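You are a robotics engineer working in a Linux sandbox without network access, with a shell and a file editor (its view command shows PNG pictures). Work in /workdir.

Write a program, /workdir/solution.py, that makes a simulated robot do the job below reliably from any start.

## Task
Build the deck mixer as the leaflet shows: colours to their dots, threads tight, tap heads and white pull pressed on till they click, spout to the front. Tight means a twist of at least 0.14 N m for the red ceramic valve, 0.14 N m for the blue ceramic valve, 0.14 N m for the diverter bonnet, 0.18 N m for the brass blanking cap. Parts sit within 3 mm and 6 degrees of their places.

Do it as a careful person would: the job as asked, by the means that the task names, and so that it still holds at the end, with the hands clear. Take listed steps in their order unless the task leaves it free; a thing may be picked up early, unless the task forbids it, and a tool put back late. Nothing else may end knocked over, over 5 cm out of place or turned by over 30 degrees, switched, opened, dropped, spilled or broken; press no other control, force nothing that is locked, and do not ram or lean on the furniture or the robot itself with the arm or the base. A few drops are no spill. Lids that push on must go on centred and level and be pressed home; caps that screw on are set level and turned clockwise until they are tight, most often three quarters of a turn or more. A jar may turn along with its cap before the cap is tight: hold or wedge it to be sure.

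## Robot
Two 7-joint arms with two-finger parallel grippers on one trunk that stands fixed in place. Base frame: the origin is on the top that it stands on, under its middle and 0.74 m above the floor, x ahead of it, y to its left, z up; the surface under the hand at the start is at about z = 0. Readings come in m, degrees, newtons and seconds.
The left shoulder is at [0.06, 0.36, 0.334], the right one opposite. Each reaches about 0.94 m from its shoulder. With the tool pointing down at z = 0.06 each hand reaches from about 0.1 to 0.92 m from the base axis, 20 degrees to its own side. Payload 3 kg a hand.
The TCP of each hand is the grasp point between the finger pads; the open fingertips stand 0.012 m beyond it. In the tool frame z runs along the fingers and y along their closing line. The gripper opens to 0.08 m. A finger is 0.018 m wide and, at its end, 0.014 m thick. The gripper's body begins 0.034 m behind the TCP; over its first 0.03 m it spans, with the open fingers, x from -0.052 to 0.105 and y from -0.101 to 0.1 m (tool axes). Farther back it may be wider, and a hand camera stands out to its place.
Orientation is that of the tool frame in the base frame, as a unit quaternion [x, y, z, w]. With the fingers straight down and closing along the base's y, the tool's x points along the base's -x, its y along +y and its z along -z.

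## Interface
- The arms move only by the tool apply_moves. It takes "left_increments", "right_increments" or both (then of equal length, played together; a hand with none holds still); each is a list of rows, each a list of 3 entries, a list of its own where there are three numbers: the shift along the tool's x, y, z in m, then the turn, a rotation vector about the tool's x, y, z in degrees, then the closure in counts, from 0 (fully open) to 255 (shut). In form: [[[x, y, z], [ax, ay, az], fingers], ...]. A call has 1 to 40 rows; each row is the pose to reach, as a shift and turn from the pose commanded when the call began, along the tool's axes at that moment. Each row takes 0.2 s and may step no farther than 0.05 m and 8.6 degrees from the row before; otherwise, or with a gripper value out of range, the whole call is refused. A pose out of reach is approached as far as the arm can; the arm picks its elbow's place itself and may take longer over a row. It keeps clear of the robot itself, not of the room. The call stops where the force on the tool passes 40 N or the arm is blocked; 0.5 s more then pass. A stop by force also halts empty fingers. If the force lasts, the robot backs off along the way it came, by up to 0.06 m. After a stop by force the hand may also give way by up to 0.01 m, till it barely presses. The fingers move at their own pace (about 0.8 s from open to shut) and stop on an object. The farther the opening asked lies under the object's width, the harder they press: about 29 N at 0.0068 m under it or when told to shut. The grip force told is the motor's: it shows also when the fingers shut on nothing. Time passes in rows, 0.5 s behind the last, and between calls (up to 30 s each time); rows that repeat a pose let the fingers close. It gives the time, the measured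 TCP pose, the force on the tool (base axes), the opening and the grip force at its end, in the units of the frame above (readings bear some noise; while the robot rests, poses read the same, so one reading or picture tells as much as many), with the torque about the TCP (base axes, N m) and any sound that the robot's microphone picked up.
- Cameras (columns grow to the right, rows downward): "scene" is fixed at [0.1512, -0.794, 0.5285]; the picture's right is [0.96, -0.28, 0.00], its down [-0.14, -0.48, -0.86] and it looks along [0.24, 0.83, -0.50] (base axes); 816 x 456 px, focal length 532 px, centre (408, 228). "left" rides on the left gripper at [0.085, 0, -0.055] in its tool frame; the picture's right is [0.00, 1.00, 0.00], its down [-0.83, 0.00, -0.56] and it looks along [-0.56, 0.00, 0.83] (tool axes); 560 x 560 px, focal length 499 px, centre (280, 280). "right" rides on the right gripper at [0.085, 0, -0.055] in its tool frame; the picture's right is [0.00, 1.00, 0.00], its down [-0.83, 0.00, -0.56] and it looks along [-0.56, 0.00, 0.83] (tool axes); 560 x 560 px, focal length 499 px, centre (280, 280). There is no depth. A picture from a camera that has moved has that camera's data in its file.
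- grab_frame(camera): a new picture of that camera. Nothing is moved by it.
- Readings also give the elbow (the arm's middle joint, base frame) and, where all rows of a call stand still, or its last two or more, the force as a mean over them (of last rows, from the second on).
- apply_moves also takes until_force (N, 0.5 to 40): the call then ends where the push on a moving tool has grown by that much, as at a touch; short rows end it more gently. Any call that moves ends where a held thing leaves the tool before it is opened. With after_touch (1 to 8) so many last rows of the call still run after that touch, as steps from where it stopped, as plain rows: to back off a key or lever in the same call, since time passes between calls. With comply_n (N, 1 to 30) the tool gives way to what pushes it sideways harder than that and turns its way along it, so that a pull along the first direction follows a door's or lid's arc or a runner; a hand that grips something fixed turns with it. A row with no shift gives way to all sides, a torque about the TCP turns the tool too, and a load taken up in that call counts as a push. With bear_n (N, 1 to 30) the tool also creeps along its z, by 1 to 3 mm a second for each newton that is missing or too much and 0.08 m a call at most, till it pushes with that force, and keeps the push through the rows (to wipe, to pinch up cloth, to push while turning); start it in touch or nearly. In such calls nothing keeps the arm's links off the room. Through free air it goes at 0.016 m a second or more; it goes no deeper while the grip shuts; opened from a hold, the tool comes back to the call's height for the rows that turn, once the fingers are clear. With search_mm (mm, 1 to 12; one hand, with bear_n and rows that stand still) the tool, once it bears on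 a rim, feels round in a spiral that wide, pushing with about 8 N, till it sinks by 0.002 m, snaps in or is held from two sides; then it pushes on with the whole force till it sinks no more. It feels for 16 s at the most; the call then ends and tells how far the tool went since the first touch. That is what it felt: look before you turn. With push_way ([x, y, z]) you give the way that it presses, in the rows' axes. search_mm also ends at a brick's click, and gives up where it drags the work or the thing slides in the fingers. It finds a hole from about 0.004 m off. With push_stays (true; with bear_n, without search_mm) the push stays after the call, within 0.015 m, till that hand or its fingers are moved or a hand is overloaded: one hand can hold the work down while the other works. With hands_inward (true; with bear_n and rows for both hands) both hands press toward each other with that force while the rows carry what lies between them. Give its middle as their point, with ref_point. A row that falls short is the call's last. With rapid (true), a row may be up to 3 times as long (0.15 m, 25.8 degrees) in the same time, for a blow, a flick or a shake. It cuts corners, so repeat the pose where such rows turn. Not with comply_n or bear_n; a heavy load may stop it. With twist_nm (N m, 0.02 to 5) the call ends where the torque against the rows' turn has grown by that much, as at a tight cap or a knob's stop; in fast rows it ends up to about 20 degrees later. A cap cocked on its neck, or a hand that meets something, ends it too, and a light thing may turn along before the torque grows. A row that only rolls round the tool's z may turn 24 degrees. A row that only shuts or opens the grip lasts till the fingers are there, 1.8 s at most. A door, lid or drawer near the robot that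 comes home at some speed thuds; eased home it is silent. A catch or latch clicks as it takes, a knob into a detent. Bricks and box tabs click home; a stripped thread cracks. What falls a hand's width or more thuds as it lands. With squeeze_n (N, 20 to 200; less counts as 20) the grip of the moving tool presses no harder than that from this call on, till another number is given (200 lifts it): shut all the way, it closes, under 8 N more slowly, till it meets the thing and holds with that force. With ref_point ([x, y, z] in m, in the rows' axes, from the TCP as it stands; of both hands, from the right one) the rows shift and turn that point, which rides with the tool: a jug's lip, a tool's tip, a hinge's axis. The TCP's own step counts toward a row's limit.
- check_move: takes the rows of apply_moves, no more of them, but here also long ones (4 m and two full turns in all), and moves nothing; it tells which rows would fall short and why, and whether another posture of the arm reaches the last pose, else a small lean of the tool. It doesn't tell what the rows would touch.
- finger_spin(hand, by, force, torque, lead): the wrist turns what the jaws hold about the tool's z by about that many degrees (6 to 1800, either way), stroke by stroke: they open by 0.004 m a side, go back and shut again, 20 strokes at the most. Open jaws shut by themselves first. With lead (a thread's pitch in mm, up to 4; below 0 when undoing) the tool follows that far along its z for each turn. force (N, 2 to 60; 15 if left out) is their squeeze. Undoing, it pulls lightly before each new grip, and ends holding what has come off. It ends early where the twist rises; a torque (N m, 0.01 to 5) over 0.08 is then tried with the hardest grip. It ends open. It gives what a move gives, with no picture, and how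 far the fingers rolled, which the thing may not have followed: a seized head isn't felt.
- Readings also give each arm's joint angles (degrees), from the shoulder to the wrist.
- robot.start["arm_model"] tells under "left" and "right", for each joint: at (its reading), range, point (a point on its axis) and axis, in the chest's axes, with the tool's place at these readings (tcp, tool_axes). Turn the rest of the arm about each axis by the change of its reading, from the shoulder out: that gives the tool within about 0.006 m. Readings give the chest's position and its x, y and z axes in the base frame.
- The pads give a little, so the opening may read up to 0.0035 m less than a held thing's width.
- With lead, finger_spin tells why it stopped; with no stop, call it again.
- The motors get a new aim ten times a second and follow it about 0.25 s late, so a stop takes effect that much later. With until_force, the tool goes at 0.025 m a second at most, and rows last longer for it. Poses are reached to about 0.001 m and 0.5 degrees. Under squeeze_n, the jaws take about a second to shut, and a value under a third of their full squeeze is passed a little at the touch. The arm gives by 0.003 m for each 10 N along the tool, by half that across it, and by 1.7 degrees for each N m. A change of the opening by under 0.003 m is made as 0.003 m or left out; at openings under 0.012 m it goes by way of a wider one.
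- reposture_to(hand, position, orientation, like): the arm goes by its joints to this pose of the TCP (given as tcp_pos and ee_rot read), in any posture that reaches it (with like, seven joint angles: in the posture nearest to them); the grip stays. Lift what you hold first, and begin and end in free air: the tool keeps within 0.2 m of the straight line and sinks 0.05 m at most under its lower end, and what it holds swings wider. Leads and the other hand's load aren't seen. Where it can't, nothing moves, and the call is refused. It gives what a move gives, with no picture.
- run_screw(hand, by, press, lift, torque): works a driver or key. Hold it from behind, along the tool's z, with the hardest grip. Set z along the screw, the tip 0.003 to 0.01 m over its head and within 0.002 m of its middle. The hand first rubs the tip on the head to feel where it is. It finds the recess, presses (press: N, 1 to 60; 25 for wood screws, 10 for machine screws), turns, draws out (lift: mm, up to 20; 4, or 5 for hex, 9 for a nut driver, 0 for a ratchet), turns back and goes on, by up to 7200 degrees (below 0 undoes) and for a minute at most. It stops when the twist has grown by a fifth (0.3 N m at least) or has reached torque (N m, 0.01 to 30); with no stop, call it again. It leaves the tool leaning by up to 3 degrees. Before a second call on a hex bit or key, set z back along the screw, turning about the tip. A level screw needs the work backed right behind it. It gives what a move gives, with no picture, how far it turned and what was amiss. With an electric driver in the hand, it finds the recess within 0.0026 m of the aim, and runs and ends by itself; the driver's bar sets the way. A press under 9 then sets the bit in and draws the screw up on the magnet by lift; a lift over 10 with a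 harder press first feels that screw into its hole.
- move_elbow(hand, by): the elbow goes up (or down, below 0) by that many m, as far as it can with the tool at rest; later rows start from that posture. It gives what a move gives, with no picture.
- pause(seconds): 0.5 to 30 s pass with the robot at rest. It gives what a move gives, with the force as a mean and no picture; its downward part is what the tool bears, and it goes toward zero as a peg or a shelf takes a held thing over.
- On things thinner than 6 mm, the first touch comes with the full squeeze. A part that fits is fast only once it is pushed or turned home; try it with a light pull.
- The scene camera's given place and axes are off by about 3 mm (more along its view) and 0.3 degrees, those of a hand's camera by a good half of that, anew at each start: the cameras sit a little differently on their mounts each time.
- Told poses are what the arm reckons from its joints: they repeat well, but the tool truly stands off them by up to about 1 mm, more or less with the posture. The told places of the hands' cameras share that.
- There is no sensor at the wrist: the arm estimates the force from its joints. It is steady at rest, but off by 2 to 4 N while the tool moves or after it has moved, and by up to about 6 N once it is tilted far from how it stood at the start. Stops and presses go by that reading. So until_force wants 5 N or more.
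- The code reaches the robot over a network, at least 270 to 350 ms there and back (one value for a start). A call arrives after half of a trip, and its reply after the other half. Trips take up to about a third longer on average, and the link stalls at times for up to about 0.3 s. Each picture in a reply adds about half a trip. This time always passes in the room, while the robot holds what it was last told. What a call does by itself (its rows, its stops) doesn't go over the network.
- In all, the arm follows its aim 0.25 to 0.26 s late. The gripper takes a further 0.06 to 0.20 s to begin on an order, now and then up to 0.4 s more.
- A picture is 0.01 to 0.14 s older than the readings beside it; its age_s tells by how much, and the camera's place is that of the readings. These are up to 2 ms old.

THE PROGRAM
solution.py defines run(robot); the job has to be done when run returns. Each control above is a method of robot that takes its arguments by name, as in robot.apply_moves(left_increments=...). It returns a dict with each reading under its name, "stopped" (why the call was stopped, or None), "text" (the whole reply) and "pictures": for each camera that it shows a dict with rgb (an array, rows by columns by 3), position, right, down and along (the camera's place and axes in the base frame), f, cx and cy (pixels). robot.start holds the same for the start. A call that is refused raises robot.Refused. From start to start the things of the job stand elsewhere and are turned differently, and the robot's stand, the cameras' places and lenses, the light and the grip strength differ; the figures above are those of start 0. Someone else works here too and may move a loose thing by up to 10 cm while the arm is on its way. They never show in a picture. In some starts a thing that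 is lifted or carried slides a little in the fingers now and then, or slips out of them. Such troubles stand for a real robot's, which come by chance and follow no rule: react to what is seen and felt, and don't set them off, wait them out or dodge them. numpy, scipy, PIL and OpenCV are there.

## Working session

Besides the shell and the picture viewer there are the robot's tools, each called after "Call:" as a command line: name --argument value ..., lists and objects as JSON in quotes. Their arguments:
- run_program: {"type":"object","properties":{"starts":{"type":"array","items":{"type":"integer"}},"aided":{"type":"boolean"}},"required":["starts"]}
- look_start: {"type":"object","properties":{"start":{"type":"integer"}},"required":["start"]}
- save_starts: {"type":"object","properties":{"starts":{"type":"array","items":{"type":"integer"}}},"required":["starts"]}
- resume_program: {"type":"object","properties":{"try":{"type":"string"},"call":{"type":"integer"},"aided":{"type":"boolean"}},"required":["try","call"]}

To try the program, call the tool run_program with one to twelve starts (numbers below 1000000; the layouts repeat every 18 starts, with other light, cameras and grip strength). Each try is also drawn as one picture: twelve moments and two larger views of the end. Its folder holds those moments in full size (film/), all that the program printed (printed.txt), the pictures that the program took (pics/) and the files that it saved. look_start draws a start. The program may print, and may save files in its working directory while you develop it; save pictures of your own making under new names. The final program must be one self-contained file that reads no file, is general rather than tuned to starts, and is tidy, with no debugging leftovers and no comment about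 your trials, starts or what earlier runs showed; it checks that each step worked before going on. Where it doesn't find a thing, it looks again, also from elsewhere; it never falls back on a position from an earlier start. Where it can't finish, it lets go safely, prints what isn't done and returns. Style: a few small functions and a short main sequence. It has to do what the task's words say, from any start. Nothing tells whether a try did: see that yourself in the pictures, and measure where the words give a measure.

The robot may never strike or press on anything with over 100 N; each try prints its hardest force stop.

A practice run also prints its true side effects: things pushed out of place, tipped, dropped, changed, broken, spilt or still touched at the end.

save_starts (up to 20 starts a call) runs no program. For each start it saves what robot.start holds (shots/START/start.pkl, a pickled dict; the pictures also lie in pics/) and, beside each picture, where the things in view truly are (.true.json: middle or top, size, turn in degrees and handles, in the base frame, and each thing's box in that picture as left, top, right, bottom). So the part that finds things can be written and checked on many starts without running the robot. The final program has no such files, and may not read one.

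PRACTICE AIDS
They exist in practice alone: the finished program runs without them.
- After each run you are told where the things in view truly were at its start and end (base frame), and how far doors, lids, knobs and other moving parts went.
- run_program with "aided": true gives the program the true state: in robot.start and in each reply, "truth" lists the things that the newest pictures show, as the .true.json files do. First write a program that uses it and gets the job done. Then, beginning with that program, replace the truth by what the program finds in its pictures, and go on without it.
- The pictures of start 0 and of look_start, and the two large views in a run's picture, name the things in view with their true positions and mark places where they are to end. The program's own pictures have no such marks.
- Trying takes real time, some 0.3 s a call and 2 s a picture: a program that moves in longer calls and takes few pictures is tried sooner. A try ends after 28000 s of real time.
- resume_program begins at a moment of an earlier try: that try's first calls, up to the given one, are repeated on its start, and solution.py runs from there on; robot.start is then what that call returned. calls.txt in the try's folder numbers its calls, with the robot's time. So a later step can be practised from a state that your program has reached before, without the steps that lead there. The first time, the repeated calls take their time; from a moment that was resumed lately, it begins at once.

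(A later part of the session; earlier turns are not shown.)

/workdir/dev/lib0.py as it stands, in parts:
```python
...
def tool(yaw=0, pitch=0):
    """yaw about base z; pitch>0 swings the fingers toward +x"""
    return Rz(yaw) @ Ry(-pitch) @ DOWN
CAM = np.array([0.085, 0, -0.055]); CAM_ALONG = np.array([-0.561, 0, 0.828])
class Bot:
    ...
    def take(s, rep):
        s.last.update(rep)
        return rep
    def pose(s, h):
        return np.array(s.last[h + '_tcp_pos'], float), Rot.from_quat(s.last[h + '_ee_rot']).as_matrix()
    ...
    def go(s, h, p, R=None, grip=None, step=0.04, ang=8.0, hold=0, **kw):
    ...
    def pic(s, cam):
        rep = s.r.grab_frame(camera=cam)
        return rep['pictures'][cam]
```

View /tmp/a.png

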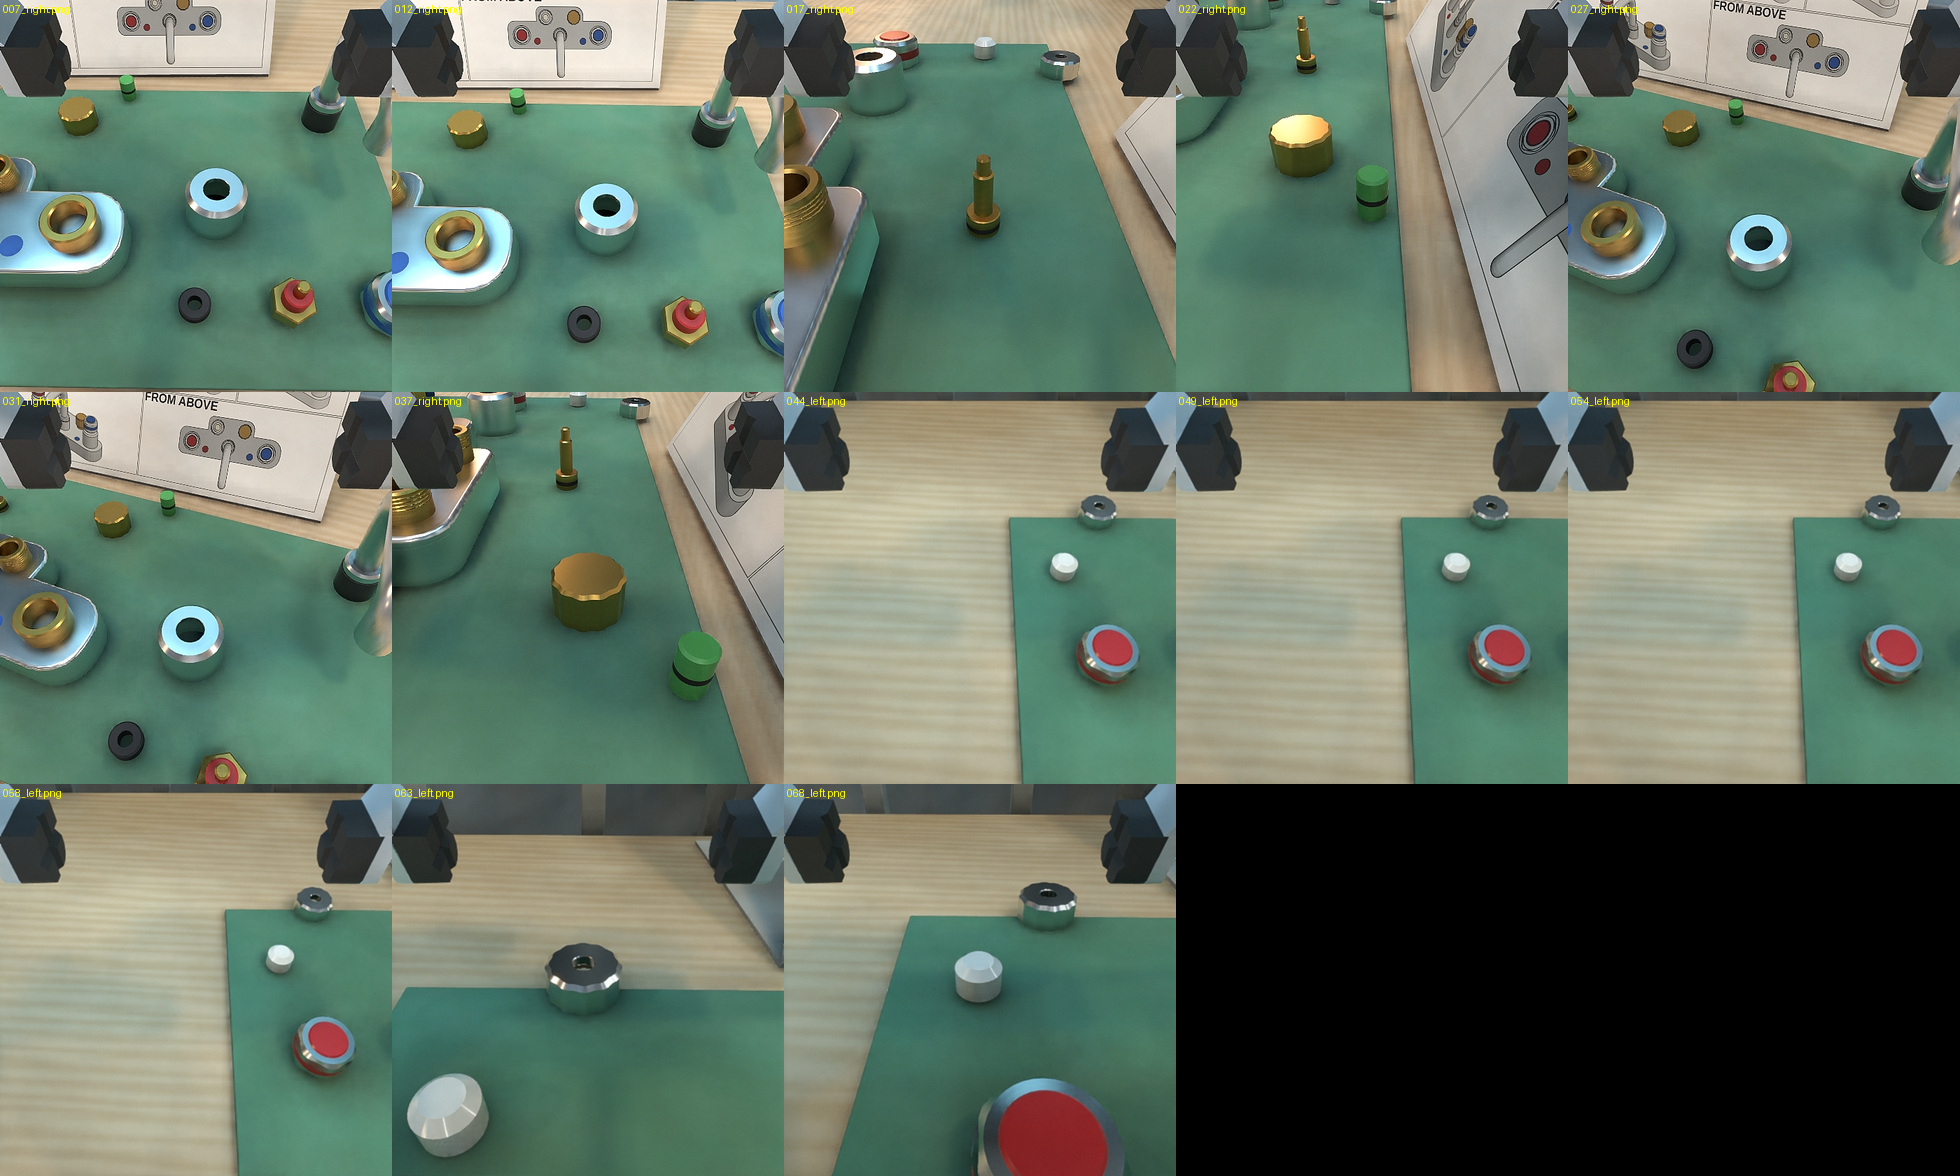

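View /workdir/runs/004_start0/film.png

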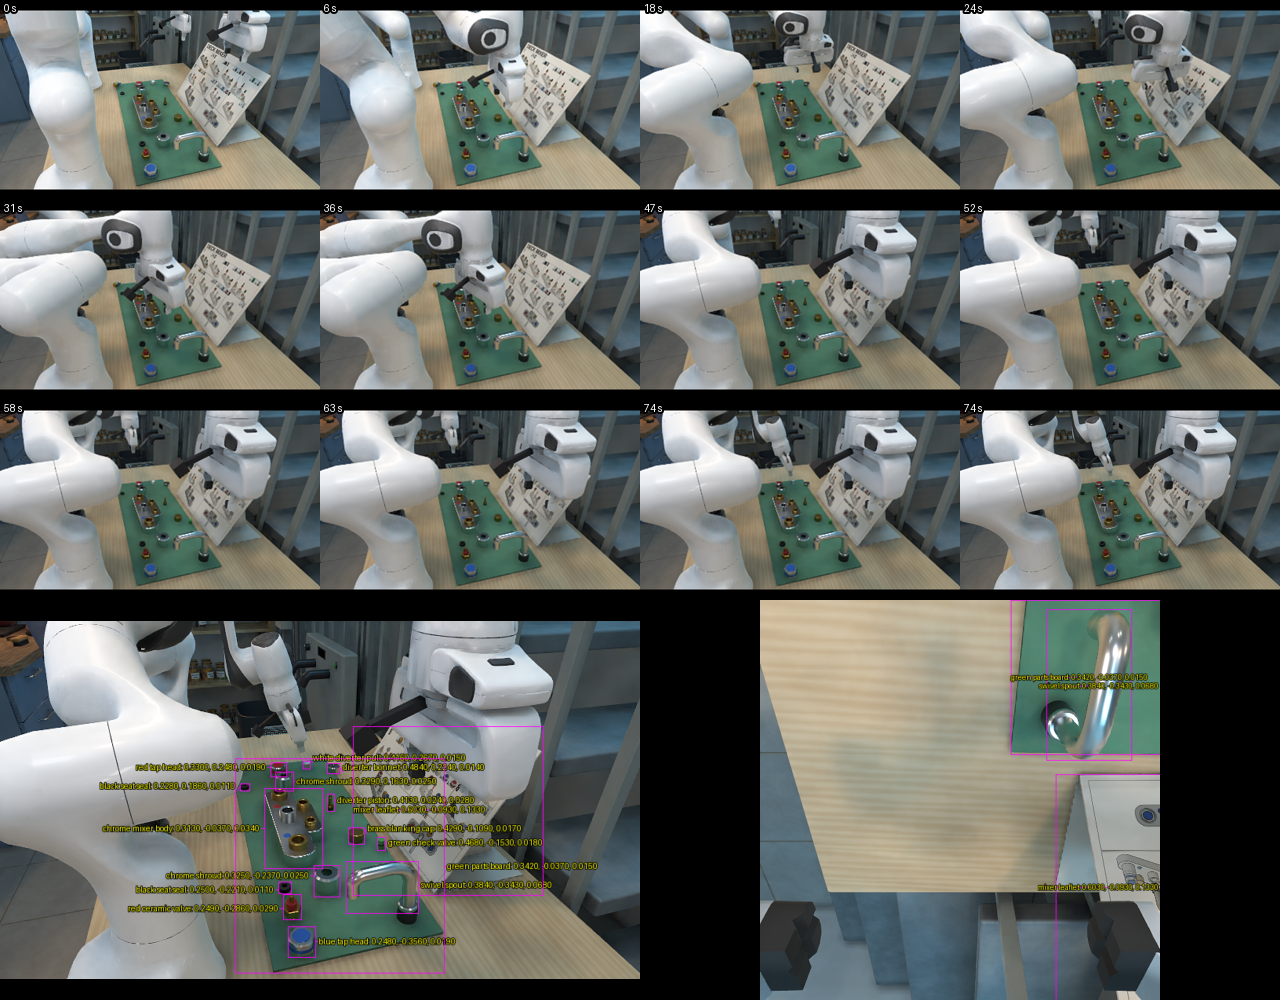

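```bash
cd /workdir; python3 -c "
import pickle, numpy as np
np.set_printoptions(precision=4,suppress=True,linewidth=200)
for i in range(18):
    d=pickle.load(open(f'shots/{i}/start.pkl','rb'))
    m=d['arm_model']
    print(i,d['chest position'],m['left']['point'][0],m['right']['point'][0],d['left_tcp_pos'],d['right_tcp_pos'],[d['pictures'][c]['f'] for c in ('scene','left','right')],d['pictures']['scene']['rgb'].shape, d['pictures']['left']['rgb'].shape)
    for h in ('left','right'):
        from scipy.spatial.transform import Rotation as Rot
        R=Rot.from_quat(d[h+'_ee_rot']).as_matrix(); P=d['pictures'][h]
        if i<6: print('     ',h,R.T@(P['position']-np.array(d[h+'_tcp_pos'])),R.T@P['along'],R.T@P['right'],P['cx'],P['cy'])
"
python3 - <<'E'
from PIL import Image
W=Image.new('RGB',(280*9,280*4))
for i in range(18):
    for j,c in enumerate(('left','right')):
        W.paste(Image.open(f'/workdir/shots/{i}/pics/000_{c}.png').resize((280,280)),((i%9)*280,((i//9)*2+j)*280))
W.resize((2016,896)).save('/tmp/a.png')
E
```

```text
0 [-0.0, 0.0001, 0.3338] [0.06, 0.36, 0.0] [0.06, -0.36, 0.0] [0.5546, 0.2386, 0.2751] [0.5841, -0.2026, 0.3116] [531.6, 498.7, 498.7] (456, 816, 3) (560, 560, 3)
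      left [ 0.0844 -0.0002 -0.0549] [-0.5616  0.      0.8274] [-0.0009  1.     -0.0007] 280.0 280.0
      right [ 0.085   0.0001 -0.0558] [-0.5607  0.      0.8281] [0.0004 1.     0.0004] 280.0 280.0
1 [0.0, -0.0002, 0.334] [0.06, 0.36, 0.0] [0.06, -0.36, 0.0] [0.4919, 0.1495, 0.3299] [0.4699, -0.2293, 0.3516] [626.4, 498.7, 498.7] (456, 816, 3) (560, 560, 3)
      left [ 0.0847 -0.0004 -0.0553] [-0.562  -0.0002  0.8272] [-0.      1.      0.0003] 280.0 280.0
      right [ 0.085   0.0003 -0.0555] [-0.5621  0.0003  0.8272] [ 0.0001  1.     -0.0003] 280.0 280.0
2 [-0.0001, 0.0002, 0.334] [0.06, 0.36, 0.0] [0.06, -0.36, 0.0] [0.6253, 0.2315, 0.3422] [0.4632, -0.2897, 0.3189] [588.2, 498.7, 498.7] (456, 816, 3) (560, 560, 3)
      left [ 0.0856 -0.0004 -0.0554] [-0.5627  0.0008  0.8266] [ 0.0007  1.     -0.0006] 280.0 280.0
      right [ 0.0849  0.0001 -0.0556] [-0.5635 -0.      0.8262] [-0.0007  1.     -0.0004] 280.0 280.0
3 [0.0001, 0.0001, 0.334] [0.06, 0.36, 0.0] [0.06, -0.36, 0.0] [0.5784, -0.006, 0.3355] [0.4095, -0.4742, 0.2864] [609.4, 498.7, 498.7] (456, 816, 3) (560, 560, 3)
      left [ 0.0846 -0.0006 -0.0552] [-0.562  -0.0013  0.8271] [-0.0021  1.      0.0002] 280.0 280.0
      right [ 0.0852  0.0003 -0.0556] [-0.5619 -0.0003  0.8272] [-0.0003  1.      0.0003] 280.0 280.0
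4 [0.0, 0.0, 0.334] [0.06, 0.36, 0.0] [0.06, -0.36, 0.0] [0.5095, 0.1549, 0.2584] [0.5525, -0.3131, 0.3134] [293.0, 498.7, 498.7] (456, 816, 3) (560, 560, 3)
      left [ 0.0855  0.0007 -0.0551] [-0.5626 -0.0008  0.8268] [-0.0012  1.      0.0002] 280.0 280.0
      right [ 0.085  -0.0004 -0.0556] [-0.5619 -0.0009  0.8272] [-0.0011  1.      0.0003] 280.0 280.0
5 [0.0, -0.0, 0.3343] [0.06, 0.36, 0.0] [0.06, -0.36, 0.0] [0.5658, 0.3455, 0.3315] [0.6121, -0.1245, 0.3386] [513.4, 498.7, 498.7] (456, 816, 3) (560, 560, 3)
      left [ 0.0849  0.001  -0.0552] [-0.5623 -0.0008  0.8269] [-0.0001  1.      0.0009] 280.0 280.0
      right [ 0.0851 -0.0001 -0.0558] [-0.5625 -0.0004  0.8267] [0.0002 1.     0.0006] 280.0 280.0
6 [0.0001, -0.0001, 0.334] [0.06, 0.36, 0.0] [0.06, -0.36, 0.0] [0.5024, 0.4458, 0.291] [0.5923, -0.0374, 0.3086] [357.9, 498.7, 498.7] (456, 816, 3) (560, 560, 3)
7 [0.0002, 0.0002, 0.334] [0.06, 0.36, 0.0] [0.06, -0.36, 0.0] [0.4768, 0.2932, 0.2882] [0.5996, -0.1598, 0.2557] [557.2, 498.7, 498.7] (456, 816, 3) (560, 560, 3)
8 [-0.0002, 0.0001, 0.3341] [0.06, 0.36, 0.0] [0.06, -0.36, 0.0] [0.5974, 0.1115, 0.2911] [0.464, -0.3121, 0.2926] [556.8, 498.7, 498.7] (456, 816, 3) (560, 560, 3)
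9 [0.0, 0.0001, 0.3341] [0.06, 0.36, 0.0] [0.06, -0.36, 0.0] [0.5294, -0.0771, 0.2644] [0.3406, -0.4446, 0.3068] [575.0, 498.7, 498.7] (456, 816, 3) (560, 560, 3)
10 [-0.0, 0.0, 0.3341] [0.06, 0.36, 0.0] [0.06, -0.36, 0.0] [0.6693, 0.1937, 0.2817] [0.4512, -0.3206, 0.3116] [558.7, 498.7, 498.7] (456, 816, 3) (560, 560, 3)
11 [0.0002, 0.0, 0.334] [0.06, 0.36, 0.0] [0.06, -0.36, 0.0] [0.5549, 0.0753, 0.3543] [0.5434, -0.3429, 0.2847] [500.2, 498.7, 498.7] (456, 816, 3) (560, 560, 3)
12 [-0.0, -0.0002, 0.334] [0.06, 0.36, 0.0] [0.06, -0.36, 0.0] [0.5277, 0.4086, 0.36] [0.6469, -0.1396, 0.2572] [619.0, 498.7, 498.7] (456, 816, 3) (560, 560, 3)
13 [-0.0, 0.0001, 0.3339] [0.06, 0.36, 0.0] [0.06, -0.36, 0.0] [0.4842, -0.0299, 0.3107] [0.4077, -0.4037, 0.3633] [572.9, 498.7, 498.7] (456, 816, 3) (560, 560, 3)
14 [0.0001, 0.0, 0.334] [0.06, 0.36, 0.0] [0.06, -0.36, 0.0] [0.4528, 0.4576, 0.3365] [0.4842, 0.0263, 0.3308] [604.1, 498.7, 498.7] (456, 816, 3) (560, 560, 3)
15 [0.0, 0.0002, 0.334] [0.06, 0.36, 0.0] [0.06, -0.36, 0.0] [0.5202, 0.127, 0.3539] [0.4386, -0.2989, 0.3549] [536.3, 498.7, 498.7] (456, 816, 3) (560, 560, 3)
16 [-0.0001, -0.0, 0.3341] [0.06, 0.36, 0.0] [0.06, -0.36, 0.0] [0.5306, -0.0486, 0.3099] [0.3752, -0.3585, 0.3016] [626.4, 498.7, 498.7] (456, 816, 3) (560, 560, 3)
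17 [-0.0, -0.0001, 0.334] [0.06, 0.36, 0.0] [0.06, -0.36, 0.0] [0.5982, 0.2045, 0.3325] [0.5064, -0.2442, 0.2869] [587.9, 498.7, 498.7] (456, 816, 3) (560, 560, 3)
```

View /tmp/a.png

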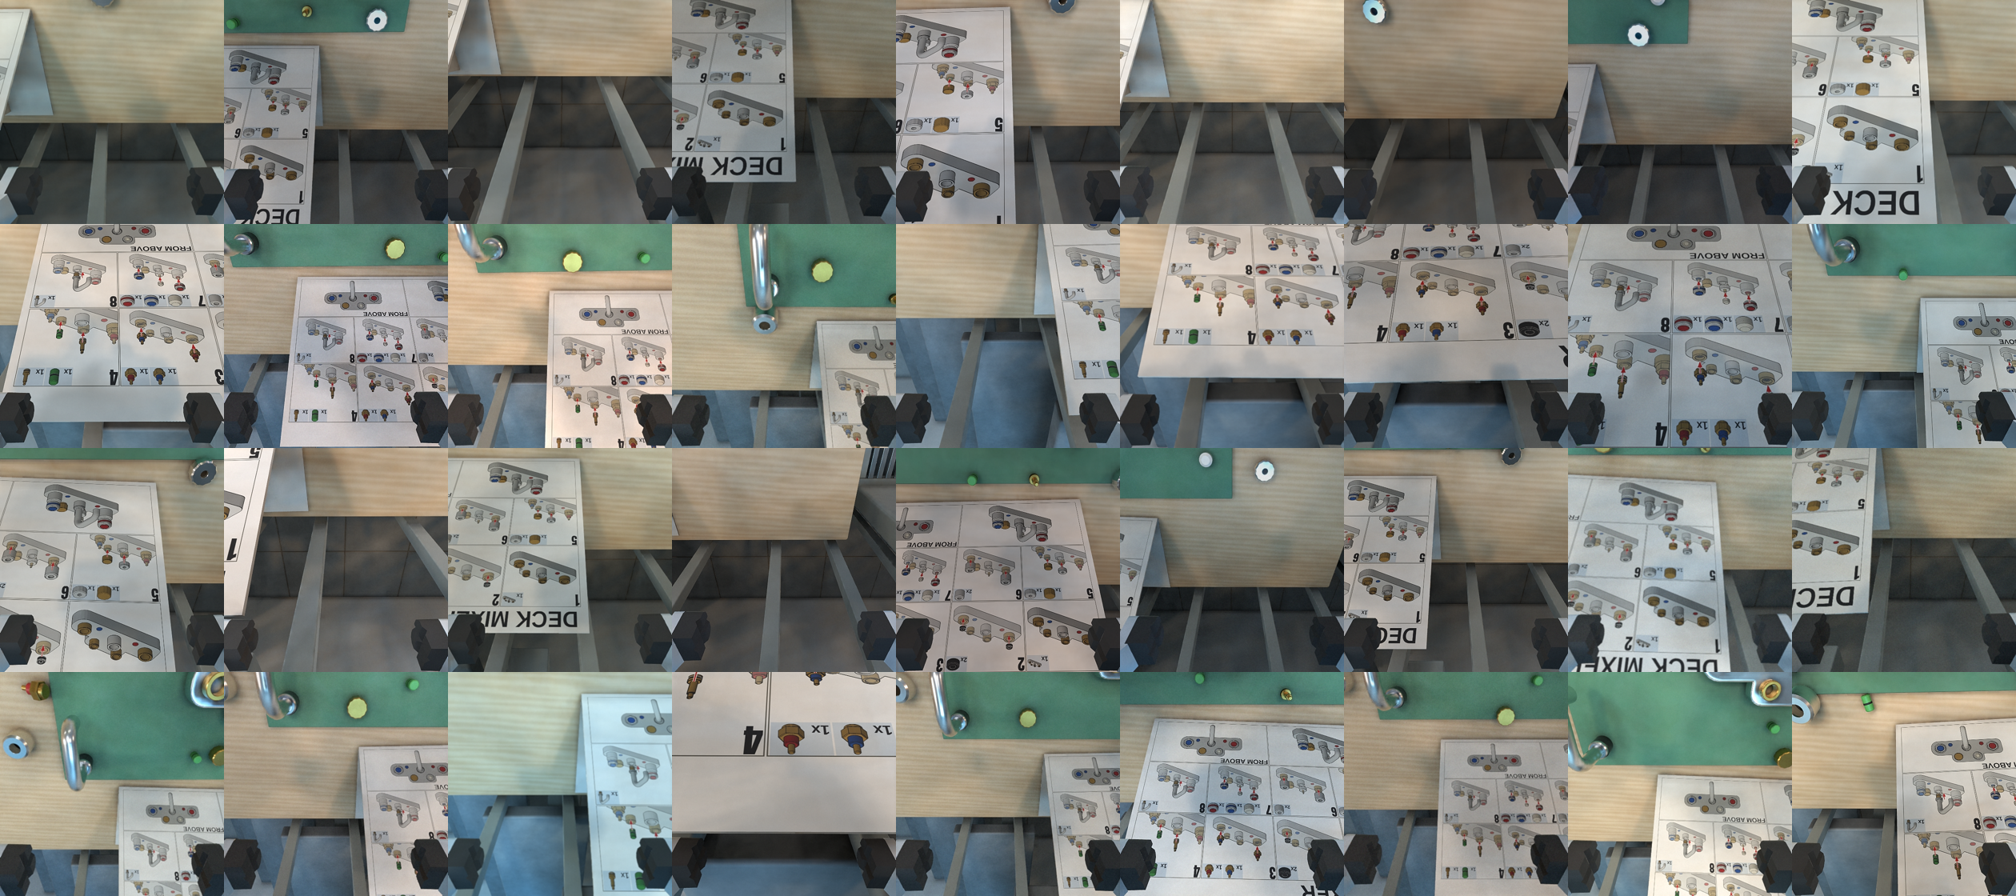

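```bash
cd /workdir; cat > dev/kin0.py <<'E'

def skew(a):
    return np.array([[0, -a[2], a[1]], [a[2], 0, -a[0]], [-a[1], a[0], 0.]])

class Chain:
    def __init__(s, start, h):
        m = start['arm_model'][h]; c = np.array(start['chest position'])
        s.at = np.array(m['at']); s.lo, s.hi = np.array(m['range']).T
        s.point = np.array(m['point']) + c
        s.axis = np.array(m['axis']); s.axis /= np.linalg.norm(s.axis, axis=1)[:, None]
        s.tcp = np.array(m['tcp']) + c; s.R = np.array(m['tool_axes']).T
        s.K = np.array([skew(a) for a in s.axis]); s.K2 = s.K @ s.K
    def frames(s, q):
        q = np.radians(np.atleast_2d(q) - s.at)
        R = np.broadcast_to(np.eye(3), (len(q), 3, 3)); t = np.zeros((len(q), 3)); Rs = []; ts = []
        for i in range(7):
            Q = np.eye(3) + np.sin(q[:, i])[:, None, None] * s.K[i] + (1 - np.cos(q[:, i]))[:, None, None] * s.K2[i]
            t = t + np.einsum('nij,nj->ni', R, s.point[i] - Q @ s.point[i]); R = R @ Q
            Rs.append(R); ts.append(t)
        return np.stack(Rs, 1), np.stack(ts, 1)
    def fk(s, q):
        R, t = s.frames(q)
        return R[:, 6] @ s.tcp + t[:, 6], R[:, 6] @ s.R
    def ik(s, p, Rt, q, iters=40, margin=4):
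        q = np.array(np.atleast_2d(q), float)
        for _ in range(iters):
            R, t = s.frames(q)
            P = R[:, 6] @ s.tcp + t[:, 6]
            e = np.c_[p - P, 0.3 * Rot.from_matrix(Rt @ np.swapaxes(R[:, 6] @ s.R, 1, 2)).as_rotvec()]
            err = np.linalg.norm(e, axis=1)
            if err.max() < 1e-4: break
            A = np.einsum('nkij,kj->nki', R, s.axis); O = np.einsum('nkij,kj->nki', R, s.point) + t
            J = np.concatenate([np.cross(A, P[:, None] - O), 0.3 * A], 2)
            for _ in range(2):
                dq = np.einsum('nki,ni->nk', J, np.linalg.solve(np.swapaxes(J, 1, 2) @ J + 2e-4 * np.eye(6), e[..., None])[..., 0])
                stuck = ((q <= s.lo + margin) & (dq < 0)) | ((q >= s.hi - margin) & (dq > 0))
                if not stuck.any(): break
                J = J * ~stuck[..., None]
            dq = np.degrees(dq); dq *= np.minimum(1, 25 / (np.abs(dq).max(1) + 1e-9))[:, None]
            q = np.clip(q + dq, s.lo + margin, s.hi - margin)
        return q, err < 1e-3
E
cat > dev/e3.py <<'E'
def run(robot):
    b = Bot(robot); np.set_printoptions(precision=4, suppress=True, linewidth=200)
    C = {h: Chain(robot.start, h) for h in ('left', 'right')}
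    log = []
    def rep(h, p, R, seed=None):
        q0 = b.last[h + '_joint angles']
        q, ok = C[h].ik(np.array(p), R, q0 if seed is None else seed)
        t0 = b.last['clock']
        try:
            r = b.take(robot.reposture_to(hand=h, position=list(p), orientation=list(Rot.from_matrix(R).as_quat()), like=list(q[0])))
        except robot.Refused as e:
            print('refused', e); return
        qq = np.array(r[h + '_joint angles'])
        print(h, ok, q[0].round(1), qq, 'dt', round(r['clock'] - t0, 1), 'fk err', C[h].fk(qq)[0][0] - r[h + '_tcp_pos'], 'pos err', np.array(r[h + '_tcp_pos']) - p, r['stopped'])
    b.go('left', [0.45, 0.25, 0.38]); b.go('right', [0.45, -0.2, 0.38])
    rep('left', [0.35, 0.10, 0.30], tool(0, 0))
    # right camera looks along +y, level
    R = tool(90, 56)
    for yaw in (0, 90, 180):
        rep('left', [0.35, 0.15, 0.26], tool(-yaw, 0))
        p = np.array([0.35, 0.15, 0.33]) - R @ (CAM_ALONG * 0.36 + CAM)
        rep('right', p, R)
        log.append((b.pic('right'), b.pose('left')))
    b.go('left', b.pose('left')[0], grip=255, hold=5)
    log.append((b.pic('right'), b.pose('left'))); b.pic('left')
    b.go('left', b.pose('left')[0], grip=0, hold=5)
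    rep('left', [0.35, 0.15, 0.26], tool(-90, 0))
    p = np.array([0.35, 0.15, 0.27]) - R @ (CAM_ALONG * 0.2 + CAM)
    rep('right', p, R)
    log.append((b.pic('right'), b.pose('left')))
    rep('left', [0.35, 0.15, 0.26], tool(0, 0))
    log.append((b.pic('right'), b.pose('left')))
    rep('right', [0.4, -0.3, 0.35], tool(0, 0))
    rep('left', [0.35, 0.15, 0.26], tool(-160, 20))
    log.append((b.pic('left'), b.pose('left')))
    rep('left', [0.4, 0.3, 0.35], tool(0, 0))
    for tgt in ([0.255, -0.515, 0.03], [0.205, -0.365, 0.03]):
        p0, R0 = b.pose('right')
        r = robot.check_move(right_increments=[[list(R0.T @ (np.array(tgt) - p0)), [0, 0, 0], 0]])
        print(r)
    r = robot.check_move(right_increments=[[[0, 0, 0.05], [0, 0, 0], 0]]); print(r)
    pickle.dump(log, open('log.pkl', 'wb'))
E
cat dev/lib0.py dev/kin0.py dev/e3.py > solution.py
```

```text
(no output)
```

Call:
run_program --starts '[12]'

```text
start 12: the program ran to its end; ended at 44 s after 28 calls; force stops 0; side effects: none; picture: runs/005_start12/film.png
truly, at the start (base frame, m): chrome mixer body middle [0.266, -0.045, 0.034], turned -90.0 degrees; black seat seal middle [0.164, 0.127, 0.011], turned -123.0 degrees; chrome shroud middle [0.227, 0.14, 0.025], turned 36.0 degrees; black seat seal middle [0.205, -0.23, 0.011], turned -90.0 degrees; chrome shroud middle [0.28, -0.245, 0.025], turned -90.0 degrees; diverter piston middle [0.431, -0.173, 0.028], turned -25.0 degrees; green check valve middle [0.31, 0.114, 0.018], turned 18.0 degrees; swivel spout middle [0.341, -0.35, 0.068], turned -90.0 degrees; red ceramic valve middle [0.205, -0.295, 0.029], turned -90.0 degrees; red tap head middle [0.28, 0.24, 0.019], turned -90.0 degrees; blue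 ceramic valve middle [0.195, 0.297, 0.019], turned -124.0 degrees; blue tap head middle [0.205, -0.365, 0.019], turned -90.0 degrees; diverter bonnet middle [0.283, 0.372, 0.008], turned -142.0 degrees; white diverter pull middle [0.365, 0.26, 0.015], turned -90.0 degrees; brass blanking cap middle [0.401, -0.064, 0.017], turned -158.0 degrees; mixer leaflet middle [0.56, -0.045, 0.133], turned -90.0 degrees
truly, at the end (base frame, m): chrome mixer body middle [0.266, -0.045, 0.034], turned -90.0 degrees; black seat seal middle [0.164, 0.127, 0.011], turned -123.0 degrees; chrome shroud middle [0.227, 0.14, 0.025], turned 36.0 degrees; black seat seal middle [0.205, -0.23, 0.011], turned -90.0 degrees; chrome shroud middle [0.28, -0.245, 0.025], turned -90.0 degrees; diverter piston middle [0.431, -0.173, 0.028], turned -25.0 degrees; green check valve middle [0.31, 0.114, 0.018], turned 18.0 degrees; swivel spout middle [0.341, -0.35, 0.068], turned -90.0 degrees; red ceramic valve middle [0.205, -0.295, 0.029], turned -90.0 degrees; red tap head middle [0.28, 0.24, 0.019], turned -90.0 degrees; blue ceramic valve middle [0.195, 0.297, 0.019], turned -124.0 degrees; blue tap head middle [0.205, -0.365, 0.019], turned -90.0 degrees; diverter bonnet middle [0.283, 0.372, 0.008], turned -142.0 degrees; white diverter pull middle [0.365, 0.26, 0.015], turned -90.0 degrees; brass blanking cap middle [0.401, -0.064, 0.017], turned -158.0 degrees; mixer leaflet middle [0.55, -0.049, 0.133], turned -92.0 degrees
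] [ 29.8 -28.4   6.3 158.3   4.1  50.  -57.3] dt 3.3 fk err [ 0.0001 -0.0001  0.0003] pos err [ 0.     -0.0001  0.0001] None
right [ True] [ 65.4 -55.5 -39.3 166.8  28.4  31.  -79.9] [ 65.3 -55.5 -39.1 166.8  28.2  31.  -79.9] dt 1.0 fk err [0.0002 0.     0.0002] pos err [-0.0003 -0.0002 -0.0003] None
left [ True] [  46.   -28.7  -10.5  158.3   -6.5   50.1 -139.1] [  46.3  -28.8  -10.8  158.4   -6.7   49.9 -139. ] dt 3.4 fk err [ 0.0002 -0.0005  0.0002] pos err [-0.0002 -0.0002  0.0002] None
right [ True] [ 65.4 -55.5 -39.3 166.8  28.4  31.  -79.9] [ 65.3 -55.5 -39.1 166.8  28.2  31.  -79.9] dt 1.0 fk err [0.0002 0.     0.0002] pos err [-0.0003 -0.0002 -0.0003] None
left [ True] [ 29.9 -28.4   6.2 158.4   3.9  49.9 -57.1] [ 30.1 -28.3   6.1 158.4   3.7  49.9 -56.9] dt 2.9 fk err [-0.0002  0.0001 -0.0003] pos err [-0.0001 -0.0001 -0.0004] None
right [ True] [120.4 -41.2 -65.  154.4  47.7  -1.9 -92.4] [120.6 -41.9 -65.8 155.   43.3  -2.6 -88.9] dt 2.5 fk err [ 0.0007 -0.0006  0.0001] pos err [0.0002 0.0003 0.0001] None
refused it found no way there; nothing moved
right [ True] [  1.4 -38.    7.7 151.1   5.1  66.7   5.5] [  1.7 -38.2   7.3 151.3   5.1  66.5   5.5] dt 5.5 fk err [-0.0003 -0.0003 -0.0001] pos err [ 0.0001 -0.0002  0.0004] None
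left [ True] [  47.4  -21.2  -18.1  150.    10.1   63.3 -134.4] [  46.9  -21.   -17.7  149.9   10.4   63.4 -134.7] dt 2.8 fk err [0.0005 0.0001 0.0004] pos err [ 0.     -0.0001 -0.0002] None
left [ True] [  0.4 -38.1   8.6 151.1   5.7  66.8   4.9] [  0.  -38.1   8.9 151.1   5.8  66.9   4.6] dt 4.7 fk err [ 0.0001 -0.      0.0002] pos err [-0.0004  0.0005 -0.0003] None
{'stopped': None, 'text': 'right hand would fall short: row 1 (row 1: joint 2, 4 at its end (1 is at the shoulder); short by 0.138 m and 0.0 degrees; another posture of the arm reaches the last pose)', 'right hand would fall short': 'row 1 (row 1: joint 2, 4 at its end (1 is at the shoulder); short by 0.138 m and 0.0 degrees; another posture of the arm reaches the last pose)', 'pictures': {}}
{'stopped': None, 'text': "right hand would fall short: row 1 (row 1: the arm would meet the robot's body; short by 0.208 m and 0.0 degrees; no clear posture reaches the last pose from here)", 'right hand would fall short': "row 1 (row 1: the arm would meet the robot's body; short by 0.208 m and 0.0 degrees; no clear posture reaches the last pose from here)", 'pictures': {}}
{'stopped': None, 'text': 'every row is in reach', 'every row is in reach': '', 'pictures': {}}
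```

```bash
cd /workdir; cat > dev/vis.py <<'E'
import numpy as np, cv2, pickle, json
def proj(P, X):
    d = np.asarray(X, float) - P['position']
    z = d @ P['along']
    return np.stack([P['cx'] + P['f'] * (d @ P['right']) / z, P['cy'] + P['f'] * (d @ P['down']) / z], -1)
def load(png):
    P = {k: np.array(v) if isinstance(v, list) else v for k, v in json.load(open(png[:-4] + '.json')).items()}
    P['rgb'] = cv2.imread(png)[..., ::-1].copy(); return P
def rect(P, O, U, V, ur, vr, res=0.0005, grid=0.01):
    """picture rectified on the plane O + u U + v V (v upward)"""
    u = np.arange(ur[0], ur[1], res); v = np.arange(vr[1], vr[0], -res)
    X = O + u[None, :, None] * np.array(U) + v[:, None, None] * np.array(V)
    m = proj(P, X).astype(np.float32) - 0.5
    im = cv2.remap(P['rgb'], m[..., 0], m[..., 1], cv2.INTER_CUBIC)
    ov = im.copy()
    if grid:
        for g in np.arange(np.ceil(ur[0] / grid), ur[1] / grid):
            x = int(round((g * grid - ur[0]) / res)); cv2.line(ov, (x, 0), (x, len(v)), (255, 0, 255) if g % 5 == 0 else (255, 255, 0), 1)
        for g in np.arange(np.ceil(vr[0] / grid), vr[1] / grid):
            y = int(round((vr[1] - g * grid) / res)); cv2.line(ov, (0, y), (len(u), y), (255, 0, 255) if g % 5 == 0 else (255, 255, 0), 1)
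        im = cv2.addWeighted(im, 0.7, ov, 0.3, 0)
        for g in np.arange(np.ceil(ur[0] / grid / 5), ur[1] / grid / 5):
            cv2.putText(im, '%g' % (g * 5 * grid * 1000), (int((g * 5 * grid - ur[0]) / res), 12), 0, 0.4, (255, 255, 0))
        for g in np.arange(np.ceil(vr[0] / grid / 5), vr[1] / grid / 5):
            cv2.putText(im, '%g' % (g * 5 * grid * 1000), (0, int((vr[1] - g * 5 * grid) / res)), 0, 0.4, (255, 255, 0))
    return im
def save(ims, out, cols=3):
    h = max(i.shape[0] for i in ims); w = max(i.shape[1] for i in ims)
    W = np.zeros((h * ((len(ims) + cols - 1) // cols), w * cols, 3), np.uint8)
    for k, i in enumerate(ims): W[(k // cols) * h:(k // cols) * h + i.shape[0], (k % cols) * w:(k % cols) * w + i.shape[1]] = i
    cv2.imwrite(out, W[..., ::-1])
E
python3 - <<'E'
import sys; sys.path.insert(0,'dev')
from vis import *
L=pickle.load(open('runs/005_start12/log.pkl','rb'))
ims=[]
for k in (0,1,2):
    P,(p,R)=L[k]
    ims.append(rect(P,p,[1,0,0],[0,0,1],(-0.15,0.15),(-0.04,0.28),0.0005))
for k in (4,):
    P,(p,R)=L[k]
    ims.append(rect(P,p,[1,0,0],[0,0,1],(-0.075,0.075),(-0.03,0.13),0.00025))
P,(p,R)=L[3]
ims.append(rect(P,p,[1,0,0],[0,0,1],(-0.075,0.075),(-0.03,0.13),0.00025))
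ims.append(cv2.imread(sorted(__import__('glob').glob('runs/005_start12/pics/0*_left.png'))[1])[...,::-1])
save(ims,'/tmp/a.png')
E
```

```text
(no output)
```

View /tmp/a.png

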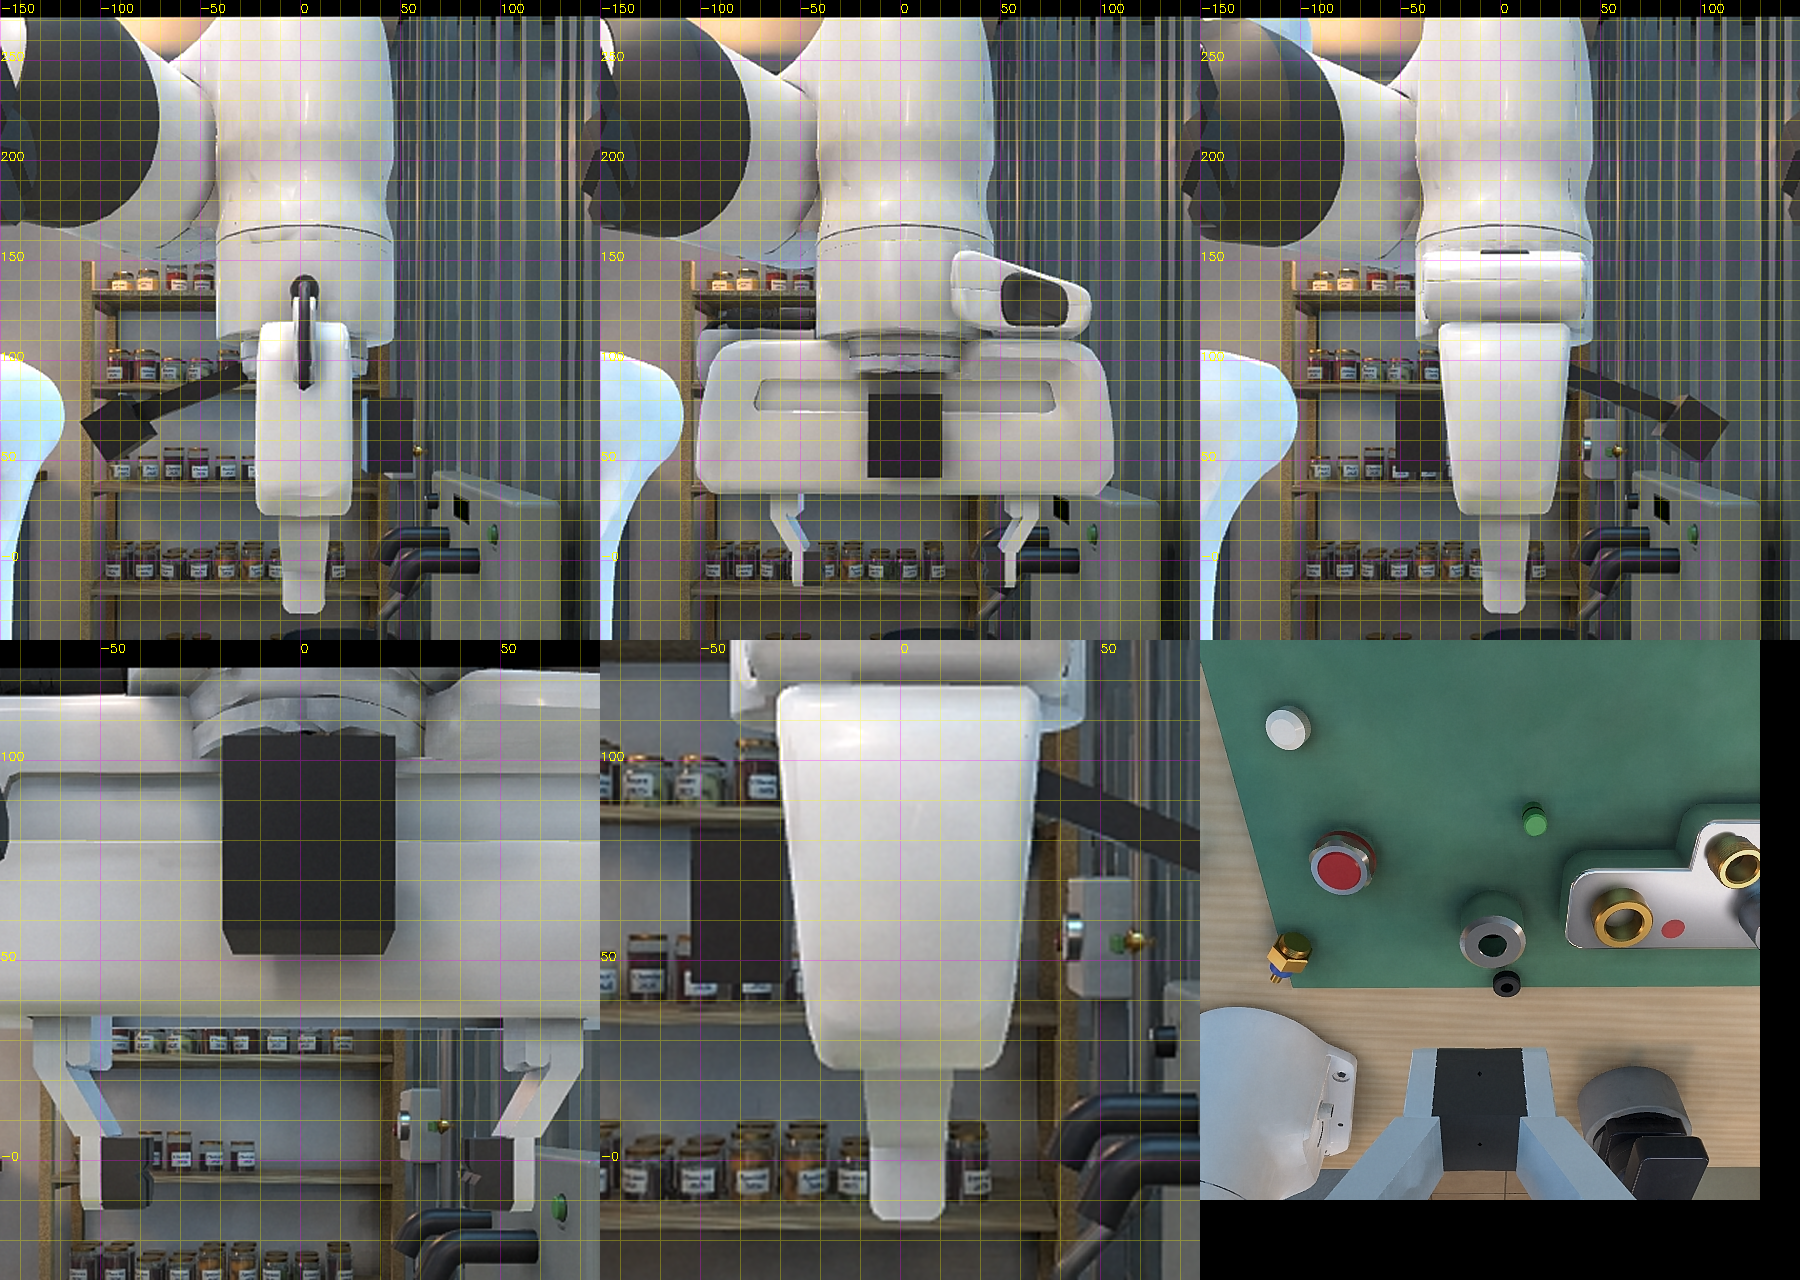

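```bash
cd /workdir; cat > dev/e4.py <<'E'
def run(robot):
    b = Bot(robot); np.set_printoptions(precision=4, suppress=True, linewidth=200)
    C = {h: Chain(robot.start, h) for h in ('left', 'right')}
    T = robot.start['truth']
    log = []
    def rep(h, p, R, seed=None):
        q, ok = C[h].ik(np.array(p), R, b.last[h + '_joint angles'] if seed is None else seed)
        return b.take(robot.reposture_to(hand=h, position=list(p), orientation=list(Rot.from_matrix(R).as_quat()), like=list(q[0])))
    for h in C: b.go(h, b.pose(h)[0] * [1, 1, 0] + [0, 0, 0.36])
    b.go('left', [0.45, 0.45, 0.38]); b.go('right', [0.42, -0.2, 0.3])
    S = np.array([0.35, 0.1, 0.40])
    R = tool(-90, 56)
    obs = S + [0, 0, -0.012] - R @ (CAM_ALONG * 0.17 + CAM)
    rep('left', obs, R)
    home = [30, -20, 0, 140, 0, 60, 30]
    seen = set()
    for t in sorted(T, key=lambda t: -t['centre'][1]):
        n = t['name']; c = np.array(t['centre'])
        if n in ('mixer leaflet', 'chrome mixer body', 'green parts board') or n in seen or 'dryer' in n: continue
        if n in ('red ceramic valve', 'blue tap head'): continue
        seen.add(n)
        z = max(t['foot_top_z'][1] + 0.003, t['foot_top_z'][0] + 0.014)
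        yaw = 0
        if 'spout' in n: z = 0.125; c = c + [0.01, 0, 0]; yaw = 45
        if 'valve' in n and 'cer' in n: z -= 0.004
        if n in ('diverter piston',): yaw = 0
        if n == 'black seat seal': yaw = 90
        rep('right', [c[0], c[1], 0.2], tool(yaw), home)
        w = t['size'][0] + 0.02
        g = int(max(0, 255 * (1 - w / 0.08)))
        b.go('right', [c[0], c[1], z + 0.05], grip=g, hold=2); P0 = b.pic('right')
        b.go('right', [c[0], c[1], z], step=0.015, hold=2)
        r = b.go('right', [c[0], c[1], z], grip=255, hold=5, squeeze_n=25)
        print(n, 'width', r['right_width'], r['right_gripper_force'], r['right_tcp_pos'])
        b.go('right', [c[0], c[1], 0.2], step=0.02)
        P1 = b.pic('right')
        rep('right', S + ([0, 0, 0.06] if 'spout' in n else 0), tool(90 if 'spout' not in n else 135), home)
        Pa = b.pic('left'); pa = b.pose('right')
        b.go('right', S + ([0, -0.07, 0.0] if 'spout' in n else [0, -0.01, -0.005]), tool(90 if 'spout' not in n else 135, 0 if 'spout' in n else 45), hold=2)
        Pb = b.pic('left'); pb = b.pose('right')
        log.append((n, P0, P1, Pa, pa, Pb, pb))
        rep('right', S + [0, -0.05, 0], tool(90), home)
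        rep('right', [c[0], c[1], 0.2], tool(yaw), home)
        b.go('right', [c[0], c[1], z + 0.02], step=0.03); b.go('right', [c[0], c[1], z + 0.0005], step=0.005)
        b.go('right', [c[0], c[1], z + 0.0005], grip=g, hold=3)
        b.go('right', [c[0], c[1], 0.2])
        pickle.dump(log, open('log.pkl', 'wb'))
E
cat dev/lib0.py dev/kin0.py dev/e4.py > solution.py
```

```text
(no output)
```

Call:
run_program --starts '[8]' --aided true

```text
start 8: the program crashed; ended at 12 s after 6 calls; force stops 0; side effects: none; picture: runs/006_start8/film.png
truly, at the start (base frame, m): chrome mixer body middle [0.317, -0.095, 0.034], turned -90.0 degrees; black seat seal middle [0.165, 0.052, 0.005], turned 67.0 degrees; chrome shroud middle [0.314, 0.129, 0.025], turned -6.0 degrees; black seat seal middle [0.255, -0.28, 0.011], turned -90.0 degrees; chrome shroud middle [0.362, -0.518, 0.019], turned 51.0 degrees; diverter piston middle [0.39, -0.118, 0.028], turned 16.0 degrees; green check valve middle [0.478, -0.314, 0.018], turned 76.0 degrees; swivel spout middle [0.391, -0.4, 0.068], turned -90.0 degrees; red ceramic valve middle [0.255, -0.345, 0.029], turned -90.0 degrees; red tap head middle [0.33, 0.19, 0.019], turned -90.0 degrees; blue ceramic valve middle [0.255, 0.155, 0.029], turned -90.0 degrees; blue tap head middle [0.255, -0.415, 0.019], turned -90.0 degrees; diverter bonnet middle [0.322, 0.251, 0.014], turned -32.0 degrees; white diverter pull middle [0.429, 0.203, 0.015], turned 141.0 degrees; brass blanking cap middle [0.441, -0.092, 0.017], turned -87.0 degrees; mixer leaflet middle [0.622, -0.072, 0.133], turned -90.0 degrees
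truly, at the end (base frame, m): chrome mixer body middle [0.317, -0.095, 0.034], turned -90.0 degrees; black seat seal middle [0.165, 0.052, 0.005], turned 67.0 degrees; chrome shroud middle [0.314, 0.129, 0.025], turned -6.0 degrees; black seat seal middle [0.255, -0.28, 0.011], turned -90.0 degrees; chrome shroud middle [0.362, -0.518, 0.019], turned 51.0 degrees; diverter piston middle [0.39, -0.118, 0.028], turned 16.0 degrees; green check valve middle [0.478, -0.314, 0.018], turned 76.0 degrees; swivel spout middle [0.391, -0.4, 0.068], turned -90.0 degrees; red ceramic valve middle [0.255, -0.345, 0.029], turned -90.0 degrees; red tap head middle [0.33, 0.19, 0.019], turned -90.0 degrees; blue ceramic valve middle [0.255, 0.155, 0.029], turned -90.0 degrees; blue tap head middle [0.255, -0.415, 0.019], turned -90.0 degrees; diverter bonnet middle [0.322, 0.251, 0.014], turned -32.0 degrees; white diverter pull middle [0.429, 0.203, 0.015], turned 141.0 degrees; brass blanking cap middle [0.441, -0.092, 0.017], turned -87.0 degrees; mixer leaflet middle [0.622, -0.072, 0.133], turned -90.0 degrees
Traceback (most recent call last):
  File "solution.py", line 113, in run
    rep('right', [c[0], c[1], 0.2], tool(yaw), home)
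    ~~~^^^^^^^^^^^^^^^^^^^^^^^^^^^^^^^^^^^^^^^^^^^^^
  File "solution.py", line 93, in rep
    return b.take(robot.reposture_to(hand=h, position=list(p), orientation=list(Rot.from_matrix(R).as_quat()), like=list(q[0])))
                  ~~~~~~~~~~~~~~~~~~^^^^^^^^^^^^^^^^^^^^^^^^^^^^^^^^^^^^^^^^^^^^^^^^^^^^^^^^^^^^^^^^^^^^^^^^^^^^^^^^^^^^^^^^^^^
Refused: it found no way there; nothing moved
```

```bash
cd /workdir; python3 - <<'E'
s=open('dev/e4.py').read()
s=s.replace("    rep('left', obs, R)\n","    away = lambda: rep('left', [0.3, 0.62, 0.4], tool(45), [-45, -20, 0, 140, 0, 60, 0])\n    away()\n")
s=s.replace("        Pa = b.pic('left')","        rep('left', obs, R)\n        Pa = b.pic('left')")
s=s.replace("        rep('right', S + [0, -0.05, 0]","        away()\n        rep('right', S + [0, -0.05, 0]")
open('dev/e4.py','w').write(s)
E
cat dev/lib0.py dev/kin0.py dev/e4.py > solution.py
```

```text
(no output)
```

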